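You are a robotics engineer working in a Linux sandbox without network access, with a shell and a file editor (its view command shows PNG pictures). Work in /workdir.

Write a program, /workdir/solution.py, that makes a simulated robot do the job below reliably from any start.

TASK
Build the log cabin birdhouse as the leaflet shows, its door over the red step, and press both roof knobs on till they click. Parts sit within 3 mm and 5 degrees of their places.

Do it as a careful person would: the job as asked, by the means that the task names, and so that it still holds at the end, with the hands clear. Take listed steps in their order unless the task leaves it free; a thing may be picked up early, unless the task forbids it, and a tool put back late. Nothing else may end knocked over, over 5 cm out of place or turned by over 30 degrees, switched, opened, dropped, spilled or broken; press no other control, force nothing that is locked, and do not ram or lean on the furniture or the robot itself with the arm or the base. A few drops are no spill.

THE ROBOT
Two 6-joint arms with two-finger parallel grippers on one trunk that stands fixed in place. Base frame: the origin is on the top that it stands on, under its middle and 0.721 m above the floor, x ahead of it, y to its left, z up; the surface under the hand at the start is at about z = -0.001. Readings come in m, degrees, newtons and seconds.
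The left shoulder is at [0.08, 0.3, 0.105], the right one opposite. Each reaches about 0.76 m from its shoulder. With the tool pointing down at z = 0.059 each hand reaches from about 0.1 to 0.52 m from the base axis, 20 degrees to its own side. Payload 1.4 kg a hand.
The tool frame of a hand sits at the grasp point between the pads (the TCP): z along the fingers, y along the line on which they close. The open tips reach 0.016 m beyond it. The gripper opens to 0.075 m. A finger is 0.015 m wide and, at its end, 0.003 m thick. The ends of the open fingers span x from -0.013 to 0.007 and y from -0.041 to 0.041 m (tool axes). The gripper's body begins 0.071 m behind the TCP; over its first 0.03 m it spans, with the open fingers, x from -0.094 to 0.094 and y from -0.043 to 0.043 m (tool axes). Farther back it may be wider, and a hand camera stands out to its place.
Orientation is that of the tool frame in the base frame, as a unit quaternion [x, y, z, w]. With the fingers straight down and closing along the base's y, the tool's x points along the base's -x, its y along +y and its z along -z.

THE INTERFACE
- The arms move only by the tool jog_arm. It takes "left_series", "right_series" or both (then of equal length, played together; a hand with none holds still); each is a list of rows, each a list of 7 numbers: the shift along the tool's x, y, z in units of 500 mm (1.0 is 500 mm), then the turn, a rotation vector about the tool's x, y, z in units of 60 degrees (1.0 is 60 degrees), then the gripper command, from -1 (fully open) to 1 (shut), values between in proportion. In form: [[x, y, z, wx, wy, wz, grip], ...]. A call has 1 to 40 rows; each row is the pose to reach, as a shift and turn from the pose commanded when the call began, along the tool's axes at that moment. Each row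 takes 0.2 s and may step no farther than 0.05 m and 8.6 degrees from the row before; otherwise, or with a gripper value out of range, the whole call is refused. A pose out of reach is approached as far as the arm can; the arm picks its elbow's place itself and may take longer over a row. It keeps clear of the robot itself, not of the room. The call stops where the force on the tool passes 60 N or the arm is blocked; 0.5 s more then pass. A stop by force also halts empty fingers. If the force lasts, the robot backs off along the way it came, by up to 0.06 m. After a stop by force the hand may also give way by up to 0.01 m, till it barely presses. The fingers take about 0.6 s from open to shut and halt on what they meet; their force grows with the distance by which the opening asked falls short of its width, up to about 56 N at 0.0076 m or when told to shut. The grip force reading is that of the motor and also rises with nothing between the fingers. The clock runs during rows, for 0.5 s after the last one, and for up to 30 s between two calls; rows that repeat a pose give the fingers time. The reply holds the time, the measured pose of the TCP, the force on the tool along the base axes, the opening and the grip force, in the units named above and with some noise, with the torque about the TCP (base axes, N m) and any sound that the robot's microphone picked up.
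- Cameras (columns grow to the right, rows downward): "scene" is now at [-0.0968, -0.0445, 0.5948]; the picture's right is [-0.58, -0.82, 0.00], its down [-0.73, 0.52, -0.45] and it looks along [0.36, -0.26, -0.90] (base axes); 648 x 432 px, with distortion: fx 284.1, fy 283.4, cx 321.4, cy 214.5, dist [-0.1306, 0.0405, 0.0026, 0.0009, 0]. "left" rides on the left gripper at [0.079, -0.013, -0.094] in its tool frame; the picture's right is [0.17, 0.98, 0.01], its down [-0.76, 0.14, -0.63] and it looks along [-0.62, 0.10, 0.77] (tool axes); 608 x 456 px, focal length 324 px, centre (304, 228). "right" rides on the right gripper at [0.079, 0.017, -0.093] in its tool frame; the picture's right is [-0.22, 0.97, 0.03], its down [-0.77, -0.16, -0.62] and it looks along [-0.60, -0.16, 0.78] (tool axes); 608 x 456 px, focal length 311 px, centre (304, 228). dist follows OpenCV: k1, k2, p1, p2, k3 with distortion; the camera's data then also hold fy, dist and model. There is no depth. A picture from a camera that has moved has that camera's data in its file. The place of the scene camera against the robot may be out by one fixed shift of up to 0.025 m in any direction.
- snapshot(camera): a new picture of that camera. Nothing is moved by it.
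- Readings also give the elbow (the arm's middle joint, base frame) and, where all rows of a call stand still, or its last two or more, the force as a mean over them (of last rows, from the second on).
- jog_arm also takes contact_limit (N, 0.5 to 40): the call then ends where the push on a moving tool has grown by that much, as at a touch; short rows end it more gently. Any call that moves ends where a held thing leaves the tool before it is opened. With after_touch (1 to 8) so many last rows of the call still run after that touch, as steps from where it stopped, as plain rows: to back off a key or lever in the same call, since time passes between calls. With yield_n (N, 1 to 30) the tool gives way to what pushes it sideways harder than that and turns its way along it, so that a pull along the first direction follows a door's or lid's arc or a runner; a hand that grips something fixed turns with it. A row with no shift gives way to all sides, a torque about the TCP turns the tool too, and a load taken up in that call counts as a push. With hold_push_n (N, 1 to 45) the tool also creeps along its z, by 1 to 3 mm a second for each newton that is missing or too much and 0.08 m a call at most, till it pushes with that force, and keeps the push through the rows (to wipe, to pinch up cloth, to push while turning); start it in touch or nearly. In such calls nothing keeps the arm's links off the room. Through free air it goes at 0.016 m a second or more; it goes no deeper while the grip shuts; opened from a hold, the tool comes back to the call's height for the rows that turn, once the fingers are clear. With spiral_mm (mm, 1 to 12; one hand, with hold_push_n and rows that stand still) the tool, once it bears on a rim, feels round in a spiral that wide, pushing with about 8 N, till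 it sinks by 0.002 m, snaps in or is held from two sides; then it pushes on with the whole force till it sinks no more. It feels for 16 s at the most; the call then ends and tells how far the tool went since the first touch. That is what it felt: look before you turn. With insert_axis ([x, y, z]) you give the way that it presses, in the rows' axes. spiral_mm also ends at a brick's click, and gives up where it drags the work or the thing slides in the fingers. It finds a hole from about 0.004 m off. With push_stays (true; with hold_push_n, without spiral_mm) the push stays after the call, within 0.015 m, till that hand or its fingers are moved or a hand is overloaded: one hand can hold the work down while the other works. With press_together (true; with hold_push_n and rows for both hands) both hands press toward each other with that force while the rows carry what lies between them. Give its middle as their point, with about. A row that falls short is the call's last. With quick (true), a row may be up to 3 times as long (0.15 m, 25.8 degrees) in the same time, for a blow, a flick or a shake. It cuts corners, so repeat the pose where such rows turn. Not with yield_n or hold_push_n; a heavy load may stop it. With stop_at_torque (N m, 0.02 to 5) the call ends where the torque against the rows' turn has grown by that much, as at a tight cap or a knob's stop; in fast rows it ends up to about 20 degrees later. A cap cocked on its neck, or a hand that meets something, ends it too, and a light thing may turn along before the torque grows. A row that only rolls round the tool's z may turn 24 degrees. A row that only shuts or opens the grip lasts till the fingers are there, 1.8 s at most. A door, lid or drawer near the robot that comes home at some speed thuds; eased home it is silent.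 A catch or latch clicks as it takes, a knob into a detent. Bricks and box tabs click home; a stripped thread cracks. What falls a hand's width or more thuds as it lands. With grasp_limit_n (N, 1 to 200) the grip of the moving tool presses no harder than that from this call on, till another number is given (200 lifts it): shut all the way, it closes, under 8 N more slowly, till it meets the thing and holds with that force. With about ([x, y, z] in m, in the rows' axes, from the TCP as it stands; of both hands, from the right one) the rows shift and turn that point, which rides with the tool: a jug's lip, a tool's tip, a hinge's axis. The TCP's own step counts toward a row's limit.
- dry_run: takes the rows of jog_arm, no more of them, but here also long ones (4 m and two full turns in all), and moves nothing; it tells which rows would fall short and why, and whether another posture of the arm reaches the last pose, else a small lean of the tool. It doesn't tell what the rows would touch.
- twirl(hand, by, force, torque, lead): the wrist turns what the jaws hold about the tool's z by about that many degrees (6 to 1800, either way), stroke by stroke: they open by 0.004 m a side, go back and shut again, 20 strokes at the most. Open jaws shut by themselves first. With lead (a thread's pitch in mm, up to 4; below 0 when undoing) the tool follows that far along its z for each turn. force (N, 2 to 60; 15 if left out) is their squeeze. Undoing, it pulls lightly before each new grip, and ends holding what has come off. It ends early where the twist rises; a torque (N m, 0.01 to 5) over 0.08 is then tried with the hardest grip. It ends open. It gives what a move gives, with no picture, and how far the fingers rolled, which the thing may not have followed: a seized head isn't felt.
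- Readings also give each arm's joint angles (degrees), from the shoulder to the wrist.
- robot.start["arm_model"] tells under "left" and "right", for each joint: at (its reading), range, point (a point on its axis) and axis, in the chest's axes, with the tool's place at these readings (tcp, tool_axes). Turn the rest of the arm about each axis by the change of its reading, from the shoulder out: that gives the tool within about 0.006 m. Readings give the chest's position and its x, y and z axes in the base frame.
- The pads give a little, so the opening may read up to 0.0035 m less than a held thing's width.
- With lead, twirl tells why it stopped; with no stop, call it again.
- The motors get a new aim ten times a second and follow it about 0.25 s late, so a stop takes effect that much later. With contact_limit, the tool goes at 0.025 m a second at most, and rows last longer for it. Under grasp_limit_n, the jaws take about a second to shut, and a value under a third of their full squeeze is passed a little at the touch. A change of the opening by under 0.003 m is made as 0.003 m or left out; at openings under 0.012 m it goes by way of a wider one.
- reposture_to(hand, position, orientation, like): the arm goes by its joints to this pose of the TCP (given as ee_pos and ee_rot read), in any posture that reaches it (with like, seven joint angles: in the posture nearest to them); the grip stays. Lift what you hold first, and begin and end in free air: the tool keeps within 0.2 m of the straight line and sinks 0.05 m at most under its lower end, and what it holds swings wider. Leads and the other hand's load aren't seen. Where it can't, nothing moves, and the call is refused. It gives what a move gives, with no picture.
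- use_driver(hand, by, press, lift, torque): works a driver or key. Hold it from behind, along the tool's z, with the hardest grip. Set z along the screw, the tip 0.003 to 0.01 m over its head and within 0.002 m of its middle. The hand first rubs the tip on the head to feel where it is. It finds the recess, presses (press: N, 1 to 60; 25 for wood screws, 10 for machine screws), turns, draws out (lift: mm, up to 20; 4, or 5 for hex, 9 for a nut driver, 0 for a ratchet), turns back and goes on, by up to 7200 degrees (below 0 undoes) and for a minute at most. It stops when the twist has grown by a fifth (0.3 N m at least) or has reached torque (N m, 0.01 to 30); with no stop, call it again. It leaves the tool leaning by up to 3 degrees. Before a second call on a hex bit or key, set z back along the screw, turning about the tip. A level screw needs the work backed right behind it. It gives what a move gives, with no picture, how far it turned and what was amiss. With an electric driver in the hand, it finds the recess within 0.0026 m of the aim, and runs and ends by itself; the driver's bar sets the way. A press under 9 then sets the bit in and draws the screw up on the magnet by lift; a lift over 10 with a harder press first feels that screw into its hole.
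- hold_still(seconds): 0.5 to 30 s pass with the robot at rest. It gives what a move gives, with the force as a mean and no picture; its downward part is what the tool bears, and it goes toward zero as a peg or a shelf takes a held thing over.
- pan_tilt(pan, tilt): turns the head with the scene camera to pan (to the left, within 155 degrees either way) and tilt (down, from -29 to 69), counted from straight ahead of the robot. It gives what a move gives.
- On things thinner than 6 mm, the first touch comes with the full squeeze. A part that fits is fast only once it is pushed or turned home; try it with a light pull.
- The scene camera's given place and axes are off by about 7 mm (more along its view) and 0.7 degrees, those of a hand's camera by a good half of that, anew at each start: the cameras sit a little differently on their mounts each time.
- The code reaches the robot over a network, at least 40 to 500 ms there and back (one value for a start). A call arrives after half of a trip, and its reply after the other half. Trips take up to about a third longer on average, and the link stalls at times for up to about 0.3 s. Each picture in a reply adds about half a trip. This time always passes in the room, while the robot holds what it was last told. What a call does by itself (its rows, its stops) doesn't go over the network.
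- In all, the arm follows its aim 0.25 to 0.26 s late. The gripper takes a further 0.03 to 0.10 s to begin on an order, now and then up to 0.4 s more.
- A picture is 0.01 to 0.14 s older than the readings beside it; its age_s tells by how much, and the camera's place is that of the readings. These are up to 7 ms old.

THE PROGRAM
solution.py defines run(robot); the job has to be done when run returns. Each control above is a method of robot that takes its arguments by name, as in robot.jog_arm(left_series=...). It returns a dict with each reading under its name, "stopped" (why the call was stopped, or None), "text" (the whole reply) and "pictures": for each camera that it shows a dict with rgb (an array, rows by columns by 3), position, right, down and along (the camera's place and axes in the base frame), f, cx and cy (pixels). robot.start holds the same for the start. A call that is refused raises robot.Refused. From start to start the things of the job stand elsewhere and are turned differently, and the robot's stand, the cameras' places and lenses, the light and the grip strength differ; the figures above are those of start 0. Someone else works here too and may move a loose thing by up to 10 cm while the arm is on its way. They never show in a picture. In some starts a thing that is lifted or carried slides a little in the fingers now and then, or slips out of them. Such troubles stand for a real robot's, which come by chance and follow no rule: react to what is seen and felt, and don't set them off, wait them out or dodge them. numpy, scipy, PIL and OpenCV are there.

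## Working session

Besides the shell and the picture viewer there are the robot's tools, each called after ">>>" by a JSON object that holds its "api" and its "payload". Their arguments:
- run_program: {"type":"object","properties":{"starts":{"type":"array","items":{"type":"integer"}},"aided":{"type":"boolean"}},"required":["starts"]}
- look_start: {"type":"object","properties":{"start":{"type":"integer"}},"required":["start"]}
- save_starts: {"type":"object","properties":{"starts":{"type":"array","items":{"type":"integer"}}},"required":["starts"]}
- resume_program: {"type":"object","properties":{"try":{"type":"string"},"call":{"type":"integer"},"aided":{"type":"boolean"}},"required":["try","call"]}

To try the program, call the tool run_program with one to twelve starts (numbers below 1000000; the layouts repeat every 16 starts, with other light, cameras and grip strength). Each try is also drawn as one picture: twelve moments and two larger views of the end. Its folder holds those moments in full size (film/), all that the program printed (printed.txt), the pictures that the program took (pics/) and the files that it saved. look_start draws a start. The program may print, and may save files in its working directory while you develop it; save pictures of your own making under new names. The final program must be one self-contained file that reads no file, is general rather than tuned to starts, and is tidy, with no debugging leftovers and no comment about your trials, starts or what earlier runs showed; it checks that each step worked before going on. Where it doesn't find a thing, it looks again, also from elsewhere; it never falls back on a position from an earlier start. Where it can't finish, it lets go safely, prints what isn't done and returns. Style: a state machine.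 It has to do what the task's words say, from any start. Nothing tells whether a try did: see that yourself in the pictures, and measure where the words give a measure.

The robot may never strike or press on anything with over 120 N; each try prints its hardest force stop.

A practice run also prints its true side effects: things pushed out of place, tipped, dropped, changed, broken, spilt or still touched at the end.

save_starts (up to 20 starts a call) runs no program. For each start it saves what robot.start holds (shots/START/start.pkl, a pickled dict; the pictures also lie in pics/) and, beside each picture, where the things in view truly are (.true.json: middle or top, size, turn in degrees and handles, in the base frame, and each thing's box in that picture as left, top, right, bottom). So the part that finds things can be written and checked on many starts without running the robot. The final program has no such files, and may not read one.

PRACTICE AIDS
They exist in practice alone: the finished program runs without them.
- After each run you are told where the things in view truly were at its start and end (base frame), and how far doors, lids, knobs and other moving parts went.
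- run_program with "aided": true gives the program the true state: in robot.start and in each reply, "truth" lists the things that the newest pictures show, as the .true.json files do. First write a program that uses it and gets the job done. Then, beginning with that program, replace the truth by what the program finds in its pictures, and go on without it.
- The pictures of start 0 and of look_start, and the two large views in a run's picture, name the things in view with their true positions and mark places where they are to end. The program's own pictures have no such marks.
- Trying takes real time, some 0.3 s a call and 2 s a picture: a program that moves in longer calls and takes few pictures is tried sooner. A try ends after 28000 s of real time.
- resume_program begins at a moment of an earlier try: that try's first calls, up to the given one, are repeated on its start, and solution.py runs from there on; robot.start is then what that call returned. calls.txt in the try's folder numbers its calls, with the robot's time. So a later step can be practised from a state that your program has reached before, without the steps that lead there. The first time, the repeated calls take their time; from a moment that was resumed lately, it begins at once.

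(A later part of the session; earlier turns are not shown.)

```bash
cd /workdir && cat m/h_plans.py m/d_plan.py
```

```text
# --------------------------------------------------------------------------------- planning

FINGER_END = FINGER.hulls[0].points
FINGERTIP = np.array([0.004, 0, 0.0158])
CLEARANCE = 0.013
ROOF_TILT = 6.5
PEG_WIDTH = 0.0062
PITCHES = (0, 3.5, -3.5, 7, -7, 14, -14, 21, -21, 28, -28)


def grasp_pose(kind, offset, pitch, tilt=0):
    """The tool in the frame of a part: offset along it toward the camera, pitched, and tilted about it."""
    tool = turn(X, 180) @ turn(Y, pitch)
    middle = transform(tool, np.array([-0.002, 0, 0.009]))
    level = kind.tips + 0.00022 * abs(tilt) - transform(tool, FINGER_END)[:, 2].min()
    return turn(X, tilt) @ shift(offset - middle[0], 0, level) @ tool


def grasps(kind, arm, tilts=(0,)):
    """Grasps with their costs; upright ones that let the camera see the near seat are best."""
    options = []
    for (rank, offset), pitch, tilt in itertools.product(enumerate(kind.offsets), PITCHES, tilts):
        grasp = grasp_pose(kind, offset, pitch, tilt)
        corner = transform(inverse(grasp @ arm.camera.local()), kind.seats[-1] * [1, 1, 0] + [0.012, 0, 0.008])
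        unseen = kind is not KNOB and corner[1] / corner[2] < -arm.half_view
        options.append(((abs(pitch) + abs(tilt)) / 10 + rank / 3 + unseen, grasp))
    return options


def pressing_pose(arm, knob):
    """The shut fingers on a knob, leant so that the wrist has room to give way under the push."""
    x, y, _ = arm.outward(knob.position())
    top = shift(*knob.position()) @ shift(z=KNOB.height) @ turn(Z, np.degrees(np.arctan2(y, x))) @ TOOL_DOWN
    choices = []
    for pitch in range(6, 33, 2):
        pose = top @ turn(Y, -pitch) @ shift(*-FINGERTIP)
        q, above = arm.angles_for(pose), arm.angles_for(shift(z=0.008) @ pose, 2)
        if q is not None and above is not None:
            choices.append((max(arm.bearing(q, FINGERTIP, 45)[3], 85) + pitch / 20, pitch, pose))
    if not choices:
        raise Setback("a knob is out of reach")
    return min(choices)[2]


def yaws(kind):
    """The turns of a part that make no difference."""
    return range(0, 360, kind.period or 15)


def tool_over(arm, kind, place, grasp, height, margin=0):
    """The tool that holds a part so high over its place; a roof may tilt about the pegs for it."""
    tool = shift(z=height) @ place @ grasp
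    if kind is not ROOF:
        return tool
    pivot = transform(place, kind.seats.mean(0)) - [0, 0, np.clip(kind.travel - height, 0, 0.022) / 2]
    leant = arm.leaning(tool, pivot, ROOF_TILT - margin + 300 * max(height, 0), place[:3, 0])
    return tool if leant is None else leant


def awkwardness(arm, low, high, relief, opening, margin=2.5):
    """The cost of coming down from one tool pose to another; None if the arm can't."""
    angles = [arm.angles_for(pose, margin) for pose in (low, high)]
    if any(q is None for q in angles) or not all(arm.fits(pose, relief, opening) for pose in (low, high)):
        return None
    room = min(arm.pole_room(q, opening) for q in angles)
    if room < 0.002 or not arm.links_fit(angles[0], relief):
        return None
    _, _, elbow, _, _, roll = angles[0]
    cramped = max(0, 0.012 - room) / 0.006 + (relief.gap(transform(low, arm.hand(opening)[1]), 0.018) < 0.01)
    return cramped + abs(roll) / 200 + max(0, 45 - elbow) / 20 + max(0, elbow - 125) / 15


def ways_down(arm, kind, place, grasp, relief, margin=2.5):
    """Costs and turns with which an arm can set a part down at a place."""
    ways = []
    for yaw in yaws(kind):
        low, high = (tool_over(arm, kind, place @ turn(Z, yaw), grasp, z, margin) for z in (0, kind.travel + 0.008))
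        cost = awkwardness(arm, low, high, relief, kind.width + 0.01, 1 if kind is ROOF else margin)
        if cost is not None:
            ways.append((cost + lean(inverse(place @ turn(Z, yaw) @ grasp) @ high) / 5, yaw))
    return ways


class Plan:
    """Which arm takes which part with what grasp, and the spot that it goes to, if not to the house."""

    def __init__(self, cost, arm, part, yaw, grasp, spot=None):
        self.cost, self.arm, self.part, self.yaw, self.grasp, self.spot = cost, arm, part, yaw, grasp, spot
        kind = part.kind
        self.width, self.opening, self.attitude, self.touchable = kind.width, kind.width + CLEARANCE, np.eye(4), [part]
        self.depth = 0.026 if kind is GABLE else kind.height - kind.rest - kind.tips + 0.003

    def pick_pose(self, back=0):
        """The tool at the part, or so far back on its way there."""
        return shift(z=back) @ self.part.pose() @ turn(Z, self.yaw) @ self.grasp

    def misgivings(self):
        """The cost of being like plans that have failed."""
        return sum(2 * np.exp(-norm(to_twist(inverse(failed) @ self.pick_pose()) / spread(20, 30)) ** 2) + 0.5
                   for side, failed in self.part.failures if side == self.arm.side)


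class Rescue(Plan):
    """A plan for a part that lies askew or hemmed in: it is set down in another attitude."""

    def __init__(self, cost, arm, part, yaw, grasp, width, touchable):
        super().__init__(cost, arm, part, yaw, grasp)
        self.width, self.opening, self.touchable = width, width + (0.008 if part.kind in LOGS else CLEARANCE), touchable

    def pick_pose(self, back=0):
        return super().pick_pose() @ shift(z=-back)


def ways_up(arm, part, options, relief):
    """Plans to pick a part with one of these costs and grasps."""
    plans = []
    for (cost, grasp), yaw in itertools.product(options, yaws(part.kind)):
        plan = Plan(cost, arm, part, yaw, grasp)
        extra = awkwardness(arm, plan.pick_pose(), plan.pick_pose(0.03), relief, plan.opening)
        if extra is not None:
            plan.cost += extra + plan.misgivings()
            plans.append(plan)
    return plans


def fitting_grasps(arm, kind, place, relief):
    """The costs and grasps with which an arm can set a part down at a place."""
    ways = [(cost, grasp, ways_down(arm, kind, place, grasp, relief)) for cost, grasp in grasps(kind, arm)]
    return [(cost + min(down)[0], grasp) for cost, grasp, down in ways if down]


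def cheapest(plans):
    return min(plans, key=lambda plan: plan.cost, default=None)


def best_plan(bench, parts, target, spots):
    """The easiest way to get one of the parts to the target, if need be by way of a free spot."""
    kind, right, relief = parts[0].kind, bench.right, bench.relief()
    options = fitting_grasps(right, kind, target, relief)
    reliefs = {part: bench.relief(part) for part in parts}
    plans = [plan for part in parts for plan in ways_up(right, part, options, reliefs[part])]
    if plans and cheapest(plans).cost < 4:
        return cheapest(plans)
    tilts = (0, 14, -14) if kind in LOGS else (0,)
    picks = [plan for arm in bench.arms for part in parts
             for plan in ways_up(arm, part, grasps(kind, arm, tilts), reliefs[part])]
    picks.sort(key=lambda plan: plan.cost)
    for place in free_places(kind, spots, relief):
        onward = cheapest(ways_up(right, Thing(Belief(), kind, place, np.zeros(6)), options, relief))
        for pick in picks if onward else ():
            down = ways_down(pick.arm, kind, place, pick.grasp, relief)
            if down:
                cost = (pick.cost + min(down)[0] + onward.cost) / 2 + 3
                plans.append(Plan(cost, pick.arm, pick.part, pick.yaw, pick.grasp, place))
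                break
    return cheapest(plans)


def pinches(kind, arm):
    """Costs, grasps and widths: the usual ones, and ones with the fingertips from many sides."""
    tip, options = turn(X, 180) @ shift(z=-0.0113), [(cost, grasp, kind.width) for cost, grasp in grasps(kind, arm)]
    if kind in LOGS:
        end = kind.shape.points[:, 0].max() - 0.008
        return [(abs(x) / 0.04 + abs(pitch) / 15, shift(x) @ turn(X, tilt) @ turn(Y, pitch) @ tip, kind.width)
                for x in (0, 0.022, -0.022, end, -end) for tilt in range(-108, 109, 9) for pitch in (0, 20, -20)]
    if kind is not ROOF:
        height, width = (0.077, PEG_WIDTH) if kind is GABLE else (0.008, kind.width)
        options += [(2, shift(z=height) @ turn(X, tilt) @ turn(Z, 90) @ tip, width) for tilt in range(-70, 71, 5)]
    return options


def slant(tool):
    """The cost of the tool's lean; a lean of the line on which the fingers close counts most."""
    return (lean(tool @ turn(X, 180)) / 40) ** 2 + ((lean(tool @ turn(X, 90)) - 90) / 18) ** 2


def rescue_picks(bench, part):
    """The ways to get hold of a part, best first; the fingers may nudge small parts aside."""
    touchable = [part] + bench.loose(*LOGS, KNOB)
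    ground = np.clip(part.cloud(0.003)[:, 2].min(), 0, TRAY_FLOOR) - 0.002
    firm, whole = bench.relief(*touchable, ground=ground), bench.relief(part, ground=ground)
    picks = []
    for arm in bench.arms:
        for (cost, grasp, width), yaw in itertools.product(pinches(part.kind, arm), yaws(part.kind)):
            plan = Rescue(cost + (arm is bench.left), arm, part, yaw, grasp, width, touchable)
            low = plan.pick_pose()
            high = arm.nearest(plan.pick_pose(0.03)) if slant(low) < 8 and arm.angles_for(low) is not None else None
            extra = None if high is None else awkwardness(arm, low, high, firm, plan.opening)
            if extra is not None:
                tips = transform(low, arm.hand(plan.opening)[0])
                plan.cost += extra + slant(low) + 2 * plan.misgivings() + 60 * np.mean(whole.under(tips) > tips[:, 2])
                picks.append(plan)
    return sorted(picks, key=lambda plan: plan.cost)


def rescue_plan(bench, part, spots):
    """The easiest way to get a part onto a free spot, as nearly upright as can be."""
    kind, relief = part.kind, bench.relief(part, ground=TRAY_FLOOR - 0.002)
    places = free_places(kind, spots, relief)
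    rolls = {GABLE: (0, 90), KNOB: (0, 12, 22, 90), ROOF: (0,)}.get(kind, (0, 9, 54, 90))
    attitudes = {sign * roll: shift(z=-kind.rest) @ kind.attitude(sign * roll) for roll in rolls for sign in (1, -1)}
    choices = [(pick.cost + abs(roll) / 6 + slant(attitude @ pick.grasp), pick, attitude)
               for pick in rescue_picks(bench, part) for roll, attitude in attitudes.items() if slant(attitude @ pick.grasp) < 4]
    for cost, pick, attitude in sorted(choices, key=lambda choice: choice[0])[:300]:
        ways = [(extra, index) for index, place in enumerate(places)
                for extra, _ in ways_down(pick.arm, kind, place, attitude @ pick.grasp, relief, 4)]
        if ways:
            pick.cost, pick.spot, pick.attitude = cost, places[min(ways)[1]], attitude
            return pick
    return None


def free_places(kind, spots, relief):
    """The poses of a part on those of the spots that have room for it."""
    places, cloud = [spot @ shift(z=kind.rest) for spot in spots], kind.shape.cloud(0.005)
    return [place for place in places if relief.gap(transform(place, cloud), 0.004) > -0.004
            and relief.gap(transform(place, cloud), 0.014) > -0.025]


# --------------------------------------------------------------------------- the parts' list

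class Kind:
    """A sort of thing; lengths are given in mm.

    paint, painted: its sort of colour and points that show it; period: turn after which it looks
    the same; rest: height of its origin when it lies on a flat top; width: where it is gripped;
    tips: level of the fingertips on it; offsets: where along it; standoff: height from which the
    hand looks at it; travel: way down from first touch to its seat; proud: how much of that way may
    be left for pressing; seats: points that locate it; rolls: how it may lie after a fall.
    """

    def __init__(self, name, count, shape, paint, painted, period=180, rest=0,
                 width=0, tips=0, offsets=(0,), standoff=45, travel=5, proud=0, seats=((0, 0, 0),), rolls=(0,)):
        self.name, self.count, self.shape, self.paint, self.period = name, count, shape, paint, period
        self.painted, self.offsets, self.seats = (np.array(values) * MM for values in (painted, offsets, seats))
        self.rest, self.width, self.tips = np.array([rest, width, tips]) * MM
        self.standoff, self.travel, self.proud = np.array([standoff, travel, proud]) * MM
        self.plain = paint in ("wood", "ruddy") or not period
        self.height = self.rest + shape.points[:, 2].max()
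        self.middle, self.rolls = (shape.points.min(0) + shape.points.max(0)) / 2, rolls

    def attitude(self, roll):
        """The pose in which it lies on a flat top at the origin, rolled by so much about its x axis."""
        lowest = transform(turn(X, roll), self.shape.points)[:, 2].min()
        return shift(0, -transform(turn(X, roll), self.middle)[1], -lowest) @ turn(X, roll) if roll else shift(z=self.rest)


def log_kind(name, half, notch):
    return Kind(name, 6, log_shape(half, notch), "wood", [(x, 0, 6) for x in np.linspace(6 - half, half - 6, 10)],
                rest=9.7, width=19.7, tips=-6.5, offsets=notch * np.array([0, 0.2, 0.4, 0.6, -0.25, -0.5]),
                seats=[(-notch, 0, 0), (notch, 0, 0)], rolls=(0, 45, 90))


FLOOR = Kind("floor", 1, floor_shape(), "red", [(x, -103, 11) for x in (-28, -10, 10, 28)], 360)
LONG_LOG, SHORT_LOG = LOGS = log_kind("long log", 84.8, 58), log_kind("short log", 71.8, 45)
GABLE = Kind("gable", 2, gable_shape(), "ruddy", [(x, 0, 67 - 0.65 * abs(x)) for x in (-75, -55, -35, -18, 18, 35, 55, 75)],
             width=20, tips=40, offsets=(12, 22), standoff=75, seats=[(-58, 0, 0), (58, 0, 0)], rolls=(0, 30, 60, 90))
ROOF = Kind("roof", 1, roof_shape(), "blue", [(x, y, -9 - 0.64 * abs(y)) for x in (-58, 58) for y in (-80, -45, 45, 80)],
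            rest=79, width=18.2, tips=-12.5, offsets=(28, 14), travel=33, seats=[(-45, 0, 11), (45, 0, 11)])
KNOB = Kind("knob", 2, knob_shape(), "white", [(0, 0, 11), (0, 0, 15), (3, 0, 14), (-3, 0, 14), (0, 3, 14), (0, -3, 14)], 0,
            width=18.2, tips=3.5, travel=11, proud=4.5, seats=[(0, 0, 11)], rolls=(0, 90))
LEAFLET = Kind("leaflet", 1, leaflet_shape(), "white",
               [(-5, y, 10) for y in range(-195, 200, 65)] + [(-x, y, 1.65 * x) for x in (45, 90) for y in (-203, 203)], 360)
PARTS = (FLOOR, ROOF, GABLE, *LOGS, KNOB)
TALL = (ROOF, GABLE)
PEG, DOOR = peg_shape(), door_shape()


class Slot:
    """A place in the house: its pose in the floor's frame and the slots that carry it."""

    def __init__(self, name, kind, x, y, z, yaw, supports, door=False):
        self.name, self.kind, self.supports, self.door = name, kind, supports, door
        self.nominal = shift(x * MM, y * MM, z * MM) @ turn(Z, yaw)
        self.part = None


def leaflet_steps():
    """The slots in the leaflet's order; the step lies toward -y."""
    slots, below = [], [None, None]
    for course in range(3):
        z = 25.5 + 20 * course
        longs = [Slot(f"long log {2 * course + i + 1}", LONG_LOG, 0, y, z, 0, below) for i, y in enumerate((-45, 45))]
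        below = [Slot(f"short log {2 * course + i + 1}", SHORT_LOG, x, 0, z + 10, 90, longs) for i, x in enumerate((-58, 58))]
        slots += longs + below
    gables = [Slot("door gable", GABLE, 0, -45, 75.5, 0, below, door=True), Slot("plain gable", GABLE, 0, 45, 75.5, 0, below)]
    roof = Slot("roof", ROOF, 0, 0, 160.5, 90, gables)
    knobs = [Slot(f"knob {i + 1}", KNOB, 0, y, 160.5, 0, [gables[i]]) for i, y in enumerate((-45, 45))]
    return slots + gables + [roof] + knobs
```

```bash
cd /workdir && cat m/e_arm.py
```

```text
# ------------------------------------------------------------------------------------- arms

class Setback(Exception):
    """A step didn't go as planned."""


def ramp(start, end, step):
    """Evenly spaced values after start up to end, no more than step apart."""
    count = max(1, int(np.ceil(np.max(np.abs(end - start) / step))))
    return [start + (end - start) * (i + 1) / count for i in range(count)]


class Arm:
    """One arm: where its tool truly is, and how to get it elsewhere.

    The true pose differs from the motors' by joint offsets, sag and gearing, which the belief
    estimates, and by a small rest (drift) that is forgotten as the arm moves on.
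    """

    MODEL_SIGMAS = np.r_[[2.0] * 6, [0.2] * 3, [0.004] * 6]
    DRIFT_SIGMAS = spread(0.7, 0.25)
    MIDDLE = np.array([0, 25, 90, 65, 90, 0])
    STIFFNESS = np.array([80, 80, 80, 10, 10, 10])
    FULL_OPENING = 0.075

    def __init__(self, robot, side, base):
        self.robot, self.side, self.base, self.belief = robot, side, base, base.belief
        self.model, self.drift = (side, "model"), (side, "drift")
        self.belief.reset(self.model, self.MODEL_SIGMAS)
        self.belief.reset(self.drift, self.DRIFT_SIGMAS)
        self.q, self.grip, self.clicks = None, -1.0, 0
        self.held, self.held_width = None, 0
        self.read(robot.start)
        self.mount = inverse(forward(side, self.q)) @ camera_pose(robot.start["pictures"][side])
        self.camera = Body(self.belief, self, self.mount, spread(3.5, 0.45))
        self.command, self.lead, self.lag = None, np.zeros(6), np.full((2, 6), 0.35)
        self.half_view = (robot.start["pictures"][side]["cy"] - 13) / robot.start["pictures"][side]["f"]
        self.hands, self.calibrated = {}, False

    # Readings and the model

    def read(self, reply):
        self.reply, self.opening = reply, reply[self.side + "_grip_width"]
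        self.force = np.array(reply[self.side + "_force"])
        heard = str(reply.get("heard"))
        self.clicks = max(0, self.clicks + heard.count("snap") + heard.count("click") - heard.count("pop"))
        rotation = Rotation.from_quat(reply[self.side + "_ee_rot"]).as_matrix()
        q = solve_joints(self.side, frame(rotation, reply[self.side + "_ee_pos"]))
        self.update(np.delete(reply[self.side + "_joint angles"], 2) if q is None else q)

    def update(self, q):
        if self.q is not None:
            self.belief.fade(self.drift, self.DRIFT_SIGMAS, np.exp(-(norm(q - self.q) + 0.1) / 60))
        self.q, self.torques = q, gravity_torques(self.side, q)

    def joint_errors(self, q, torques):
        model = self.belief[self.model]
        return model[:6] + np.r_[0, model[6:9] * torques, 0, 0] + model[9:] * (q - self.MIDDLE)

    def pose_at(self, q, torques=None):
        errors = self.joint_errors(q, gravity_torques(self.side, q) if torques is None else torques)
        return self.base.pose() @ forward(self.side, q + errors) @ from_twist(self.belief[self.drift])

    def pose(self):
        return self.pose_at(self.q, self.torques)

    def keys(self):
        return [self.model, self.drift] + self.base.keys()

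    def angles_for(self, pose, margin=1.2):
        """Motor angles that bring the tool to a pose, or None if they pass a limit."""
        q = solve_joints(self.side, inverse(self.base.pose()) @ pose @ inverse(from_twist(self.belief[self.drift])))
        if q is None or q[2] < 28 or q[3] > JOINT_HIGH[3] + 8:
            return None
        rough = q - self.belief[self.model][:6]
        q = q - self.joint_errors(rough, gravity_torques(self.side, rough))
        return q if (q > JOINT_LOW + margin).all() and (q < JOINT_HIGH - margin).all() else None

    def bearing(self, q, point, force):
        """The aim with which the joints, standing at q, push a point of the tool straight down."""
        heights = np.array([transform(self.pose_at(q + step), point)[2] for step in 0.01 * np.eye(7, 6)])
        levers = (heights[6] - heights[:6]) / np.radians(0.01)
        return q + np.degrees(force * levers / self.STIFFNESS)

    def outward(self, position):
        return unit((position - SHOULDER[self.side]) * [1, 1, 0])

    def leaning(self, pose, pivot=None, most=45, axis=None, margin=1.2):
        """The pose with the tool leant outward just enough to be reached, or None."""
        pivot = pose[:3, 3] if pivot is None else pivot
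        best = np.cross(self.outward(pivot), [0, 0, 1])
        axis = best if axis is None else axis * np.sign(axis @ best)
        for degrees in np.r_[np.arange(0, min(most, 12), 0.5), np.arange(min(most, 12), most + 0.1, 1.5)]:
            leant = shift(*pivot) @ from_twist(np.r_[0, 0, 0, axis * np.radians(degrees)]) @ shift(*-pivot) @ pose
            if self.angles_for(leant, margin) is not None:
                return leant
        return None

    # Planning

    def hand(self, opening):
        """Clouds of the finger ends and of the rest of the hand, and the hand's outline for vision."""
        opening = round(opening * 500) / 500
        if opening not in self.hands:
            cloud = hand_shape(opening, FINGER).cloud(0.004)
            bulk = hand_shape(opening, FINGER).cloud(0.008)
            camera = camera_shape(self.mount[:3, 3]).cloud(0.008)
            self.hands[opening] = (cloud[cloud[:, 2] > -0.02], np.vstack([bulk[bulk[:, 2] < -0.02], camera]),
                                   hand_shape(max(opening - 0.003, 0), WIDE_FINGER))
        return self.hands[opening]

    def fits(self, pose, relief, opening, margin=0.002, load=None):
        """Whether the hand, and a load (a cloud in the tool's frame), keep clear at that pose."""
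        tips, bulk, _ = self.hand(opening)
        if load is not None:
            tips = np.vstack([tips, load])
        return (relief.gap(transform(pose, tips), margin) > margin - 0.002
                and relief.gap(transform(pose, bulk), margin + 0.004) > margin + 0.002 and self.clears_pole(pose, opening))

    def clears_pole(self, pose, opening):
        tips, bulk, _ = self.hand(opening)
        return pole_distance(transform(pose, tips)) > 0.045 and pole_distance(transform(pose, bulk)) > 0.052

    def pole_room(self, q, opening):
        """How much farther the hand is from the pole than the robot, going by its motors, lets it come."""
        return pole_distance(transform(forward(self.side, q), self.hand(opening)[1])) - 0.056

    def links_fit(self, q, relief):
        joints = [transform(self.base.pose(), f[:3, 3]) for f in link_frames(self.side, q)[:4]]
        points = np.vstack([np.linspace(a, b, 8) for a, b in zip(joints, joints[1:])])
        outer = points[norm(points[:, :2] - SHOULDER[self.side][:2]) > 0.13]
        return relief.gap(outer, 0.04) > 0.05 and pole_distance(points) > 0.088

    def nearest(self, pose):
        """The pose, leant and drawn in as far as it takes to reach it; None if that doesn't do."""
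        for back in np.arange(8) * 0.01:
            leant = self.leaning(shift(*-back * self.outward(pose[:3, 3])) @ pose)
            if leant is not None and self.clears_pole(leant, self.opening):
                return leant
        return None

    def climb(self, pose, height):
        """Joint angles on the way up to a height."""
        path = []
        for z in ramp(pose[2, 3], height, 0.015) if height > pose[2, 3] else []:
            leant = self.nearest(shift(z=z - pose[2, 3]) @ pose)
            if leant is None:
                return None
            pose = frame(pose[:3, :3], leant[:3, 3])
            path.append(self.angles_for(leant))
        return path

    def route(self, goal, relief):
        """A clear path to a pose: up, across and down, as low as can be; None if there is none."""
        start, end = self.pose(), self.angles_for(goal)
        load = transform(self.held.local(), self.held.kind.shape.cloud(0.005)) if self.held else None

        def clear(path, margin):
            return all(self.fits(self.pose_at(q), relief, self.opening, margin, load)
                       and self.links_fit(q, relief) for q in path)

        if end is None or not clear([end], 0.002):
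            return None
        for height in (0, 0.1, 0.13, 0.16, 0.19, 0.22, 0.25, 0.28, 0.32):
            up, down = self.climb(start, height), self.climb(goal, height)
            if up is None or down is None:
                break
            down = down[::-1] + [end]
            for across in self.crossings(([self.q] + up)[-1], down[0]):
                margin = 0.014 if len(across) > 10 or height else 0.008
                if clear(across, margin) and clear(down, 0.002) and self.permits(up + across + down[1:]):
                    return up + across + down[1:]
        return None

    def crossings(self, start, end):
        """Ways between two postures: the straight one, and one drawn in at an end that is near the pole."""
        steps = np.array([1.5, 1.5, 2, 3, 3, 5])
        yield ramp(start, end, steps)
        for pose in (self.pose_at(start), self.pose_at(end)):
            via = self.nearest(shift(*-0.1 * self.outward(pose[:3, 3])) @ pose) if pole_distance(pose[:3, 3]) < 0.2 else None
            if via is not None:
                yield ramp(start, self.angles_for(via), steps) + ramp(self.angles_for(via), end, steps)

    # Moving

    def call(self, name, **arguments):
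        reply = getattr(self.robot, name)(**arguments)
        self.read(reply)
        return reply

    def anchor(self):
        """Makes the commanded pose a known one: the one where the tool is."""
        self.command = forward(self.side, np.clip(self.q, JOINT_LOW + 0.5, JOINT_HIGH - 0.5))
        self.call("reposture_to", hand=self.side, position=self.command[:3, 3].tolist(),
                  orientation=Rotation.from_matrix(self.command[:3, :3]).as_quat().tolist())
        self.lead = solve_joints(self.side, self.command) - self.q

    def series(self, poses):
        """The rows for commanded poses, which are given in the motors' frame."""
        if self.command is None:
            self.anchor()
        twists = [to_twist(inverse(self.command) @ pose) / spread(500, 60) for pose in poses]
        return {self.side + "_series": [twist.tolist() + [self.grip] for twist in twists]}

    def permits(self, path):
        """Whether the robot would follow joint angles without meeting itself."""
        poses = [forward(self.side, q) for q in path[::-1 - len(path) // 16]][::-1]
        return "meet" not in self.robot.dry_run(**self.series(poses))["text"]

    def grips(self, width):
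        return abs(self.opening + 0.0005 - width) < 0.003

    def jog(self, poses):
        for first in range(0, len(poses), 40):
            stopped = self.call("jog_arm", **self.series(poses[first:first + 40]))["stopped"]
            self.command = None if stopped else poses[first:first + 40][-1]
            if stopped:
                raise Setback(stopped)
            if self.held and not self.grips(self.held_width):
                raise Setback(f"the {self.held.kind.name} has left the fingers")

    def follow(self, path, pace=0.035, free=True):
        """Follows joint angles, aiming ahead of them by the joints' friction."""
        if self.command is None:
            self.anchor()
        aims, last, ways = [], self.q, np.zeros(6, int)
        for q in path:
            moving = np.abs(q - last) > 0.04
            ways[moving] = np.sign(q - last)[moving]
            last = np.where(moving, q, last)
            self.lead = np.where(moving, ways * self.lag[(ways > 0).astype(int), range(6)], self.lead)
            aims.append(np.clip(last + self.lead, JOINT_LOW + 0.2, JOINT_HIGH - 0.2))
        self.jog(self.rows_along(aims, pace))
        if free:
            if np.abs(aims[-1] - self.q - self.lead).max() > 1.5:
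                dbg('   late', aims[-1] - self.q - self.lead, self.q)  #dev
                self.jog([self.command] * 4)
            self.lead = aims[-1] - self.q
            if np.abs(self.lead).max() > 4:
                dbg('   SHORT', self.lead)  #dev
                self.command = None
                raise Setback("the arm fell short")
            for joint in np.flatnonzero(ways):
                way = int(ways[joint] > 0)
                self.lag[way, joint] += 0.7 * (np.clip(self.lead[joint] * ways[joint], -1.5, 2.2) - self.lag[way, joint])

    def rows_along(self, aims, pace):
        """Commanded poses along joint angles, at most pace (m) apart and easing in and out."""
        aims = np.array([solve_joints(self.side, self.command), *aims])
        poses = [forward(self.side, q) for q in aims]
        steps = np.array([to_twist(inverse(a) @ b) for a, b in zip(poses, poses[1:])])
        lengths = np.maximum(norm(steps[:, :3]) / pace, np.degrees(norm(steps[:, 3:])) / (190 * pace))
        way = np.r_[0, np.cumsum(lengths + 1e-9)]
        count = int(way[-1]) + (3 if way[-1] > 1 else 1)
        speeds = np.minimum(1, np.minimum(np.arange(count) + 1, count - np.arange(count)) / 2)
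        marks = np.cumsum(speeds) / speeds.sum() * way[-1]
        return [forward(self.side, [np.interp(mark, way, joint) for joint in aims.T]) for mark in marks]

    def line(self, goal):
        """Joint angles along the straight way to a pose."""
        if goal is None:
            raise Setback("a pose is out of reach")
        start = self.pose()
        twist = to_twist(inverse(start) @ goal)
        path = [self.angles_for(start @ from_twist(step), 0.3) for step in ramp(np.zeros(6), twist, spread(6, 2))]
        if path[-1] is None:
            raise Setback("a pose is out of reach")
        return [q for q in path if q is not None]

    def move(self, goal, pace=0.012, free=True):
        self.follow(self.line(goal), pace, free)

    def rise(self, height, pose=None):
        """Goes straight up from a pose, or from where the tool is."""
        pose = self.pose() if pose is None else pose
        path = self.climb(pose, pose[2, 3] + height)
        if path:
            self.follow(path, 0.012)

    def reach(self, goals, relief, pace=0.04):
        """Travels to the first of the poses to which there is a clear way; False if there is none."""
        for goal in goals:
            path = None if goal is None else self.route(goal, relief)
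            if path:
                self.follow(path, 0.75 * pace if self.held else pace)
                return True
        return False

    def settle(self, goal, tolerance, points=np.zeros((1, 3)), tries=8):
        """Corrects the joints till points of the tool lie within tolerance of their places, seen from above."""
        for attempt in range(tries):
            miss = transform(self.pose(), points) - transform(goal, points)
            dbg('     settle', miss.ravel() * 1000, self.lead, level=2)  #dev
            if (np.abs(miss * [1, 1, 0.3]) < tolerance * (1 + attempt / tries)).all():
                return
            wanted = self.line(goal)[-1]
            off = np.abs(wanted - self.q) > np.degrees(tolerance / np.array([0.6, 0.6, 0.5, 0.5, 0.35, 0.12]))
            self.follow([np.where(off, wanted, self.q)])

    def push(self, touch, point, force):
        """Bears straight down with a point of the tool, which met the work at the pose touch."""
        sunk = (transform(touch, point) - transform(self.pose(), point))[2]
        q = self.angles_for(shift(z=-sunk) @ touch, -5)
        if q is None or sunk > 0.021:
            self.command = None
            raise Setback("the fingers slid off")
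        aim = np.clip(self.bearing(q, point, force) + self.lead, JOINT_LOW + 0.2, JOINT_HIGH - 0.2)
        rows = self.rows_along([aim], 0.005)
        self.jog(rows + rows[-1:])

    def set_fingers(self, opening):
        if self.command is None:
            self.anchor()
        self.grip = float(1 - 2 * opening / self.FULL_OPENING)
        self.jog([self.command] * 3)

    def clear_view(self):
        """Shuts empty fingers, so that they hide little."""
        if not self.held and self.opening > 0.01:
            self.set_fingers(0.002)

    def let_go(self):
        self.held = None
        self.set_fingers(self.held_width + 0.01)

    def lay_down(self, relief):
        """Lowers the part in hand onto whatever is under it, and lets go."""
        self.move(shift(z=-relief.gap(self.held.cloud(0.005), 0)) @ self.pose(), 0.005, free=False)
        self.held.attach(WORLD, self.held.pose(), spread(3, 3))
        self.let_go()

    def look(self, bodies):
        """A picture, taken again for as long as the arm hasn't come to rest."""
        for _ in range(4):
            before = self.pose()
            data = self.robot.snapshot(camera=self.side)["pictures"][self.side]
            q = solve_joints(self.side, camera_pose(data) @ inverse(self.mount))
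            self.update(self.q if q is None else q)
            if norm((self.pose() - before)[:3, 3]) < 0.001:
                break
            dbg('   MOVING', (self.pose() - before)[:3, 3] * 1000)  #dev
        return View(data, self.camera, bodies, self.hand(self.opening)[2])
```

```bash
cd /workdir && cat m/g_bench.py m/f_find.py
```

```text
# -------------------------------------------------------------------------------- the bench

BALL = np.vstack([placed(circle(1, 8), axis, 0) for axis in (X, Y, Z)])
TRAY_FLOOR, UNSEEN_HEIGHT = 0.006, 0.104


def joined(bodies):
    """One shape of several bodies, in the frame of the first."""
    whole, back = Shape(), inverse(bodies[0].pose())
    for body in bodies:
        whole.include(body.kind.shape, back @ body.pose())
    return whole


def lying(kind, pose):
    """A first pose and its errors for a thing that lies on the table or on a tray."""
    ground, level, tilt = {FLOOR: (0, 0.1, 0.05), LEAFLET: (0, 4, 2), ROOF: (0.005, 4, 2),
                           KNOB: (0.003, 3, 0.5)}.get(kind, (TRAY_FLOOR, 2, 0.7))
    return shift(z=ground + kind.rest) @ flattened(pose), spread([40, 40, level], [tilt, tilt, 8])


def landed(kind, pose):
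    """The same for a part that has fallen: a small one most likely rests on one of its faces."""
    yaw, pitch, roll = Rotation.from_matrix(pose[:3, :3]).as_euler("ZYX", degrees=True)
    if kind in TALL:
        return pose, spread([40, 40, 8], 8)
    roll = np.sign(roll) * min(kind.rolls, key=lambda face: abs(face - abs(roll)))
    rotation = turn(Z, yaw) @ turn(Y, pitch * (kind in LOGS)) @ turn(X, roll)
    return shift(*pose[:3, 3]) @ rotation, spread(10, [2, 6, 6] if roll or kind in LOGS else 1)


class Bench:
    """The robot and all that is known about the things on the table."""

    def __init__(self, robot):
        self.robot, self.belief = robot, Belief()
        self.base = Body(self.belief, WORLD, shift(z=0.005), spread([0, 0, 4], [0.15, 0.15, 0]))
        self.right, self.left = self.arms = [Arm(robot, side, self.base) for side in ("right", "left")]
        head = Body(self.belief, self.base, np.eye(4), spread(11, 0))
        self.eye = Body(self.belief, head, np.eye(4), spread(6, 0.6))
        self.things, self.hints, self.upset = [], [], set()

    # What is known

    @property
    def house(self):
        return next(iter(self.loose(FLOOR)), None)

    @property
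    def mounted(self):
        """The parts of the house, from the bottom up."""
        return sorted((thing for thing in self.things if isinstance(thing.parent, Thing)), key=lambda part: part.nominal[2, 3])

    def loose(self, *kinds):
        return [thing for thing in self.things if thing.parent is WORLD and thing.kind in kinds]

    def missing(self, kinds):
        return [kind for kind in kinds if sum(thing.kind is kind for thing in self.things) < kind.count]

    def forget(self, thing):
        """Strikes a thing off and notes where to look for it; after a fall it may have been knocked over."""
        dbg('   forget', name_of(thing))  #dev
        self.things.remove(thing)
        self.hints.append((1.0, thing.kind, thing.pose()))
        if self.upset:
            self.upset.add(thing.kind)

    def jostle(self, share=1.0):
        """Allows for a touch: the house may have slid on the table, and each part on those below it."""
        self.house.loosen(share * spread([0.4, 0.4, 0], [0, 0, 0.25]))
        parts, play = self.mounted, share * spread([0.22, 0.22, 0], [0, 0, 0.12])
        for first in range(len(parts)):
            self.belief.loosen_together({part: adjoint(inverse(part.local())) * play for part in parts[first:]})

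    def relief(self, *without, ground=None):
        """The heights of all but some things; while a tall part is missing, it may be anywhere."""
        clouds = [thing.cloud(0.003) for thing in self.things if thing not in without and not isinstance(thing.parent, Arm)]
        clouds += [placed(circle(radius, 150), Z, 0.065) + shoulder
                   for shoulder in SHOULDER.values() for radius in np.arange(0.055, 0, -0.003)]
        return Relief(clouds, UNSEEN_HEIGHT * bool(self.missing(TALL)) if ground is None else ground)

    def strays(self):
        """The fallen parts that have toppled or lie on other things, from the top down."""
        strays = []
        for part in self.loose(*PARTS):
            if part.fallen:
                points = part.cloud(0.005)
                under = self.relief(part, ground=0).under(points)
                if lean(part.pose()) > 10 or np.mean((under > 0.008) & (under < points[:, 2] + 0.003)) > 0.03:
                    strays.append(part)
        return sorted(strays, key=lambda part: -part.cloud(0.005)[:, 2].min())

    # Taking pictures

    def mask_robot(self, view, looking=None):
        back = inverse(view.camera.pose()) @ self.base.pose()
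        view.picture.cover(transform(back, (POLE[:, None] + 0.025 * BALL).reshape(-1, 3)))
        for arm in self.arms:
            frames = link_frames(arm.side, arm.q)
            joints = [SHOULDER[arm.side] * [1, 1, 0.3], *(link[:3, 3] for link in frames[:4]),
                      transform(frames[4], np.array([-0.03, 0, -0.04]))]
            for a, b in list(zip(joints, joints[1:]))[:1 if arm is looking else None]:
                view.picture.cover(transform(back, (np.linspace(a, b, 5)[:, None] + 0.045 * BALL).reshape(-1, 3)))
        return view

    def look(self, arm):
        """A picture of an arm's camera."""
        return self.mask_robot(arm.look(self.things), arm)

    def overview(self, *pan_tilt):
        """A picture of the scene camera, after turning the head if angles are given."""
        if pan_tilt:
            self.robot.pan_tilt(pan=pan_tilt[0], tilt=pan_tilt[1])
            self.eye.loosen(spread(1, 0.3))
        data = self.robot.snapshot(camera="scene")["pictures"]["scene"]
        self.eye.nominal = camera_pose(data)
        return self.mask_robot(View(data, self.eye, self.things))

    # Reading pictures

    def measure_house(self, view):
        whole = [self.house] + self.mounted
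        if len(whole) == 1:
            return view.measure(self.house)
        fit = view.measure(self.house, joined(whole), view.screens(whole), spread(1.5, 1))
        if fit:
            view.measure(self.house, floor=spread(0.3, 0.25))
        return fit

    def confirm(self, view, part):
        """Measures a loose part from near by; forgets it if it isn't there or lies otherwise."""
        fit = view.find(part)
        if not (fit and fit.is_clear()):
            part.loosen(spread([12, 9, 1], [1, 1, 5]))
            farther = view.find(part)
            fit = farther if farther and farther.is_clear() else fit
        if fit and self.likelier(view, fit, part.kind, view.screens([part]))[0] is fit:
            view.accept(part, fit)
            return True
        self.forget(part)
        return False

    def likelier(self, view, fit, kind, screens=()):
        """A fit and its kind, or those of the other kind of log or of a rolled one, if they suit the picture better."""
        if kind not in LOGS:
            return fit, kind
        guesses = [(LOGS[kind is LONG_LOG], fit.pose, spread([9, 2, 2.5], 1))]
        for roll in (45, 90, 135) if self.upset else ():
            twins = [fit.pose @ turn(X, roll), fit.pose @ turn(X, roll - 180)]
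            guesses.append((kind, max(twins, key=lambda pose: view.picture.up @ pose[:3, 2]), spread(1, [3, 1, 1])))
        fits = [(fit, kind)] + [(locate(view.picture, other.shape, pose, np.diag(sigmas ** 2), screens), other)
                                for other, pose, sigmas in guesses]
        dbg('     rivals', [(k.name, round(f.score * 100), round(f.match * 100)) for f, k in fits])  #dev
        return max(fits, key=lambda pair: pair[0].score + pair[0].match)

    def register(self, view, skip=None):
        """Measures the known things in a view, and forgets those that it clearly shows to be gone."""
        kinds = PARTS if view.hand else (FLOOR, ROOF, GABLE, KNOB)
        near = [thing for thing in self.loose(*kinds) if thing is not skip and view.distance(thing) < (0.5 if view.hand else 1)]
        shares = {thing: view.outline(thing).share for thing in near}
        shown = sorted((thing for thing in near if shares[thing] > 0.3), key=lambda thing: kinds.index(thing.kind))
        if len(shown) > 1 and np.sqrt(np.trace(self.belief.predict(shown[0], view.camera)[1][:3, :3])) > 0.012:
            whole = shown + self.mounted * (self.house in shown)
            view.measure(shown[0], joined(whole), view.screens(whole), spread(3, 1))
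        for thing in shown:
            fit = self.measure_house(view) if thing is self.house else view.measure(thing)
            if fit and thing.kind is GABLE:
                self.mark_door(view, thing, fit)
            elif not fit and shares[thing] > 0.75 and view.distance(thing) < 0.36 and thing is not self.house:
                self.forget(thing)

    def mark_door(self, view, gable, fit):
        """Notes how clearly a door's rim shows on a gable, if one of its faces is in sight."""
        eye = inverse(fit.pose)[:3, 3] - [0, 0, 0.03]
        rim = Outline(view.picture, DOOR, fit.pose, [(GABLE.shape, fit.pose)] + view.screens([gable]))
        if len(rim) > 20 and (abs(eye[1]) - 0.01) / norm(eye) ** 2 > 1:
            offsets, strengths = view.picture.edges_across(rim.pixels, rim.normals, 3)
            gable.door_marks.append((strengths ** 2 / (strengths ** 2 + 0.04 ** 2) * np.exp(-offsets ** 2 / 3)).max(1).mean())
            dbg('   door mark', name_of(gable), round(gable.door_marks[-1], 2))  #dev

    def sightings(self, view, kind):
        """Fits, with their kind, of upright things to what is not yet known in a view."""
        picture, back, blind = view.picture, inverse(view.camera.pose()), view.picture.blind
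        view.cover_hand()
        for thing in self.things:
            for hull in thing.kind.shape.hulls if thing.cloud(0.01)[:, 2].max() > kind.height - 0.005 else ():
                picture.cover(transform(back @ thing.pose(), hull.points))
        poses = propose(view, kind, shift(z=0.004 + kind.rest), 0.4 if view.hand else 0.9, kind.count + 2)
        fits = [locate(picture, kind.shape, back @ pose, np.diag(spread([5, 4, 3], [1, 1, 2.5]) ** 2)) for pose in poses]
        picture.blind = blind
        dbg('     sightings', kind.name, [(round(f.merit * 100), *((view.camera.pose() @ f.pose)[:2, 3] * 1000).astype(int).tolist()) for f in fits if f.merit > .3])  #dev
        return [(fit, kind) for fit in fits if fit.merit > (0.1 if kind is LEAFLET else 0.35) and stands_out(picture, fit, kind)]

    def fallen_sightings(self, view, kind):
        """The same for parts that may lie in any way, and on top of others."""
        picture, back, blind, hand = view.picture, inverse(view.camera.pose()), view.picture.blind, view.hand_screen()
        view.cover_hand()
        for thing in self.things:
            picture.cover_edges(view.outline(thing).pixels)
        top = max(part.cloud(0.01)[:, 2].max() for part in [self.house] + self.mounted if part.kind in (FLOOR, *LOGS))
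        poses = [back @ pose for ground, roll in itertools.product(np.arange(0.008, top + 0.01, 0.028), kind.rolls)
                 for pose in propose(view, kind, shift(z=ground) @ kind.attitude(roll), 0.32, 3)]
        explained, picture.blind = picture.blind, blind
        found, relief = [], self.relief(ground=0)
        for pose in poses:
            ray = np.r_[inverse(pose)[:3, 3] * 0.045, 0, 0, 0]
            covariance = np.diag(spread(3, [12, 4, 4]) ** 2) + np.outer(ray, ray)
            fit = locate(picture, kind.shape, pose, covariance, hand)
            if fit.merit > 0.3:
                found.append(self.likelier(view, locate(picture, kind.shape, fit.pose, 0.4 * covariance, hand), kind, hand))
        dbg('     fallen', kind.name, sorted([(round(f.score * 100), round(f.match * 100), round(f.merit * 100), *((view.camera.pose() @ f.pose)[:3, 3] * 1000).astype(int).tolist(), round(lean(view.camera.pose() @ f.pose))) for f, k in found])[::-1][:4])  #dev

        def plausible(fit, kind):
            points = transform(view.camera.pose() @ fit.pose, kind.shape.cloud(0.005))
            return (fit.merit > 0.35 and fit.score > 0.68 and stands_out(picture, fit, kind)
                    and points[:, 2].min() > -0.01 and relief.gap(points, 0) < 0.016
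                    and explained.take(picture.cells(fit.outline.pixels)).mean() < 0.6)

        return [sighting for sighting in found if plausible(*sighting)]

    def find_leaflet(self, view):
        """Maps the leaflet's stand, so that the arms keep clear of it."""
        fit = max((fit for fit, _ in self.sightings(view, LEAFLET)), key=lambda fit: fit.score, default=None)
        if fit and fit.score > 0.65:
            self.add(view, fit, LEAFLET)

    def add(self, view, fit, kind, fallen=False):
        thing = Thing(self.belief, kind, *(landed if fallen else lying)(kind, view.camera.pose() @ fit.pose))
        thing.fallen = fallen
        self.things.append(thing)
        view.accept(thing, fit)
        dbg('   FOUND', name_of(thing), round(fit.merit, 2), 'z %.1f' % (thing.position()[2] * 1000 - kind.rest * 1000), 'lean %.0f' % lean(thing.pose()))  #dev

    def discover(self, view, sure=0.5):
        """Adds the missing things that a view clearly shows, and notes hints of those that it may show."""
        for rivals in [[FLOOR], [ROOF], [GABLE], LOGS, [KNOB]] if view.hand else [[FLOOR], [ROOF], [GABLE], [KNOB]]:
            fallen = bool(self.upset & set(self.missing(rivals)) and view.hand and self.house)
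            if fallen:
                found = [sighting for kind in self.missing(rivals) for sighting in self.fallen_sightings(view, kind)]
            else:
                found = [sighting for kind in rivals if self.missing(rivals) for sighting in self.sightings(view, kind)]
            claimed = []
            found.sort(key=lambda pair: -pair[0].merit - fallen * pair[0].score - 0.06 * len(self.missing([pair[1]])))
            for fit, kind in found:
                pose = view.camera.pose() @ fit.pose
                if self.taken(kind, pose, claimed):
                    continue
                claimed.append(transform(pose, kind.shape.cloud(0.003)))
                doubt = max(0, norm(fit.pose[:3, 3]) - 0.3) if kind in (*LOGS, KNOB) else 0
                if not (fit.is_clear(1.3) if fallen else fit.merit > sure + doubt):
                    self.hints.append((fit.merit, kind, pose))
                    continue
                if len(self.missing(rivals)) > 1:
                    fit, kind = self.likelier(view, fit, kind)
                if self.missing([kind]):
                    self.add(view, fit, kind, fallen)

    def taken(self, kind, pose, claimed=()):
        """Whether a thing at that pose would lie within something else or behind the leaflet."""
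        points = transform(pose, kind.shape.cloud(0.005))
        relief = Relief([np.zeros((1, 3)), *claimed, *(thing.cloud(0.003) for thing in self.things)], 0)
        return (np.mean(relief.under(points) > np.maximum(points[:, 2], 0.008)) > (0.3 if self.upset else 0.15)
                or any((inverse(leaflet.pose()) @ pose)[0, 3] < -0.03 for leaflet in self.loose(LEAFLET)))

    def next_hint(self, kinds):
        """The likeliest place where a missing thing of those kinds may be; None if none is left."""
        self.hints.sort(key=lambda hint: hint[0])
        for hint in self.hints[::-1]:
            _, kind, pose = hint
            if kind in self.missing(kinds) and not self.taken(kind, pose):
                self.hints = [other for other in self.hints if norm((other[2] - pose)[:3, 3]) > 0.03]
                return pose[:3, 3]
        return None


# ------------------------------------------------------------------------ finding loose things

TILE = 0.16


class Template:
    """What a thing looks like at a pose (camera frame); it scores copies of itself moved a little."""

    def __init__(self, picture, kind, pose):
        self.picture, self.kind = picture, kind
        outline = Outline(picture, kind.shape, pose, whole=True)
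        points, normals = transform(pose, outline.points), outline.normals
        few = np.linspace(0, len(outline) - 1, 48).astype(int)
        self.edges, self.normals = points[few].astype(np.float32), normals[few]
        self.inside = transform(pose, kind.painted).astype(np.float32)
        if kind.plain:
            depth, back = pose[2, 3], inverse(pose)
            aside = np.c_[normals, np.zeros(len(normals))] * max(0.0035, 2.2 * depth / picture.focal)
            around = np.vstack([points + aside, points - aside])
            free = ~kind.shape.hides(transform(back, 2 * around), back[:3, 3])
            x, y = np.vstack([outline.points - kind.middle] * 2)[free][:, picture.level_axes(pose)].T
            sectors = np.round(np.arctan2(y / np.abs(y).max(), x / np.abs(x).max()) / np.pi * 3.999).astype(int) % 8
            groups = [around[free][sectors == sector] for sector in np.unique(sectors)]
            self.around = np.array([group[np.linspace(0, len(group) - 1, 5).astype(int)] for group in groups], np.float32)

    def edge_scores(self, moves, slack):
        return self.picture.edge_score(self.picture.project(self.edges + moves[:, None]), self.normals, slack).mean(1)

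    def contrasts(self, moves):
        """From 0 to 1: how well the thing is of one colour that differs from all sides of it."""
        picture = self.picture
        inside, around = (picture.project(points + moves[:, None]) for points in (self.inside, self.around.reshape(-1, 3)))
        shown = picture.contains(inside) + 1e-6
        shown /= shown.sum(1, keepdims=True)
        tones = sample(picture.tones, inside)
        colour = (tones * shown[..., None]).sum(1, keepdims=True)
        uneven = (norm(tones - colour) ** 2 * shown).sum(1, keepdims=True)
        apart = norm(sample(picture.tones, around) - colour) ** 2
        sides = np.where(picture.contains(around), apart / (apart + 0.08 ** 2 + 4 * uneven), 0.4)
        sides = sides.reshape(len(moves), -1, 5).mean(2)
        return (sides.mean(1) + sides.min(1)) / 2


def stands_out(picture, fit, kind):
    """A knob has few edges, so its colour has to bear a fit out."""
    return kind is not KNOB or (Template(picture, kind, fit.pose).contrasts(np.zeros((1, 3)))[0] > 0.7 and
                                picture.painted(picture.project(transform(fit.pose, kind.painted)), kind.paint).mean() > 0.6)


def propose(view, kind, attitude, reach, most):
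    """World poses, best first, at which a thing that lies in that attitude would match the picture."""
    picture, back, centre = view.picture, inverse(view.camera.pose()), view.camera.position()
    radius = norm(transform(attitude, kind.shape.points)[:, :2]).max()
    step = np.clip(radius / 17, 0.002, 0.008)
    steps = np.arange(-TILE / 2, TILE / 2, step)
    offsets = np.array([(x, y, 0) for x in steps for y in steps], np.float32)
    moves = offsets @ back[:3, :3].T.astype(np.float32)
    period = 360 if lean(attitude) else kind.period
    yaws = np.arange(0, period, np.degrees(0.9 * step / radius)) if period else [0]
    tiles = np.arange(-np.ceil(reach / TILE), np.ceil(reach / TILE) + 1) * TILE
    found = []
    for x, y in itertools.product(centre[0] + tiles, centre[1] + tiles):
        middle = np.array([x, y, attitude[2, 3]])
        places = middle + offsets
        shown = np.flatnonzero(picture.contains(picture.project(transform(back, places))) & in_reach(places, kind)
                               & (norm(places[:, :2] - centre[:2]) < reach))
        slack = max(1, round(0.55 * step * picture.focal / norm(middle - centre)))
        for yaw in yaws if len(shown) else ():
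            pose = back @ shift(x, y) @ turn(Z, yaw) @ attitude
            spots = transform(pose, kind.painted).astype(np.float32)
            paint = picture.painted(picture.project(spots + moves[shown, None]), kind.paint).mean(1)
            likely, paint = shown[paint > 0.6], paint[paint > 0.6]
            if len(likely) == 0:
                continue
            origin = moves[likely[norm(moves[likely] - moves[likely].mean(0)).argmin()]]
            template = Template(picture, kind, shift(*origin) @ pose)
            scores = template.edge_scores(moves[likely] - origin, slack) + 0.2 * (paint - 1)
            best = np.argsort(-scores)[:120]
            likely, scores = likely[best], scores[best]
            if kind.plain:
                scores = (scores + template.contrasts(moves[likely] - origin)) / 2
            found += [(scores[i], *places[likely[i], :2], yaw) for i in np.argsort(-scores)[:12] if scores[i] > 0.4]
    proposals = []
    for _, x, y, yaw in sorted(found, reverse=True)[:1500]:
        pose = shift(x, y) @ turn(Z, yaw)
        if len(proposals) < most and not any(alike(pose, other, kind, period) for other in proposals):
            proposals.append(pose)
    return [pose @ attitude for pose in proposals]


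def in_reach(places, kind):
    """Which places are worth searching: those that the arms can get at or run into."""
    right, left = (norm(places[..., :2] - SHOULDER[side][:2]) for side in ("right", "left"))
    return right < 0.33 if kind is LEAFLET else (right < 0.66) | (left < 0.5)


def alike(a, b, kind, period):
    """Whether two poses of a thing are so near that only one can be true."""
    along, across = np.abs((inverse(a) @ b)[:2, 3])
    turned = (heading(a) - heading(b) + period / 2) % period - period / 2 if period else 0
    return across < 0.012 and along < max(0.012, 0.4 * kind.shape.points[:, 0].max()) and abs(turned) < 12
```

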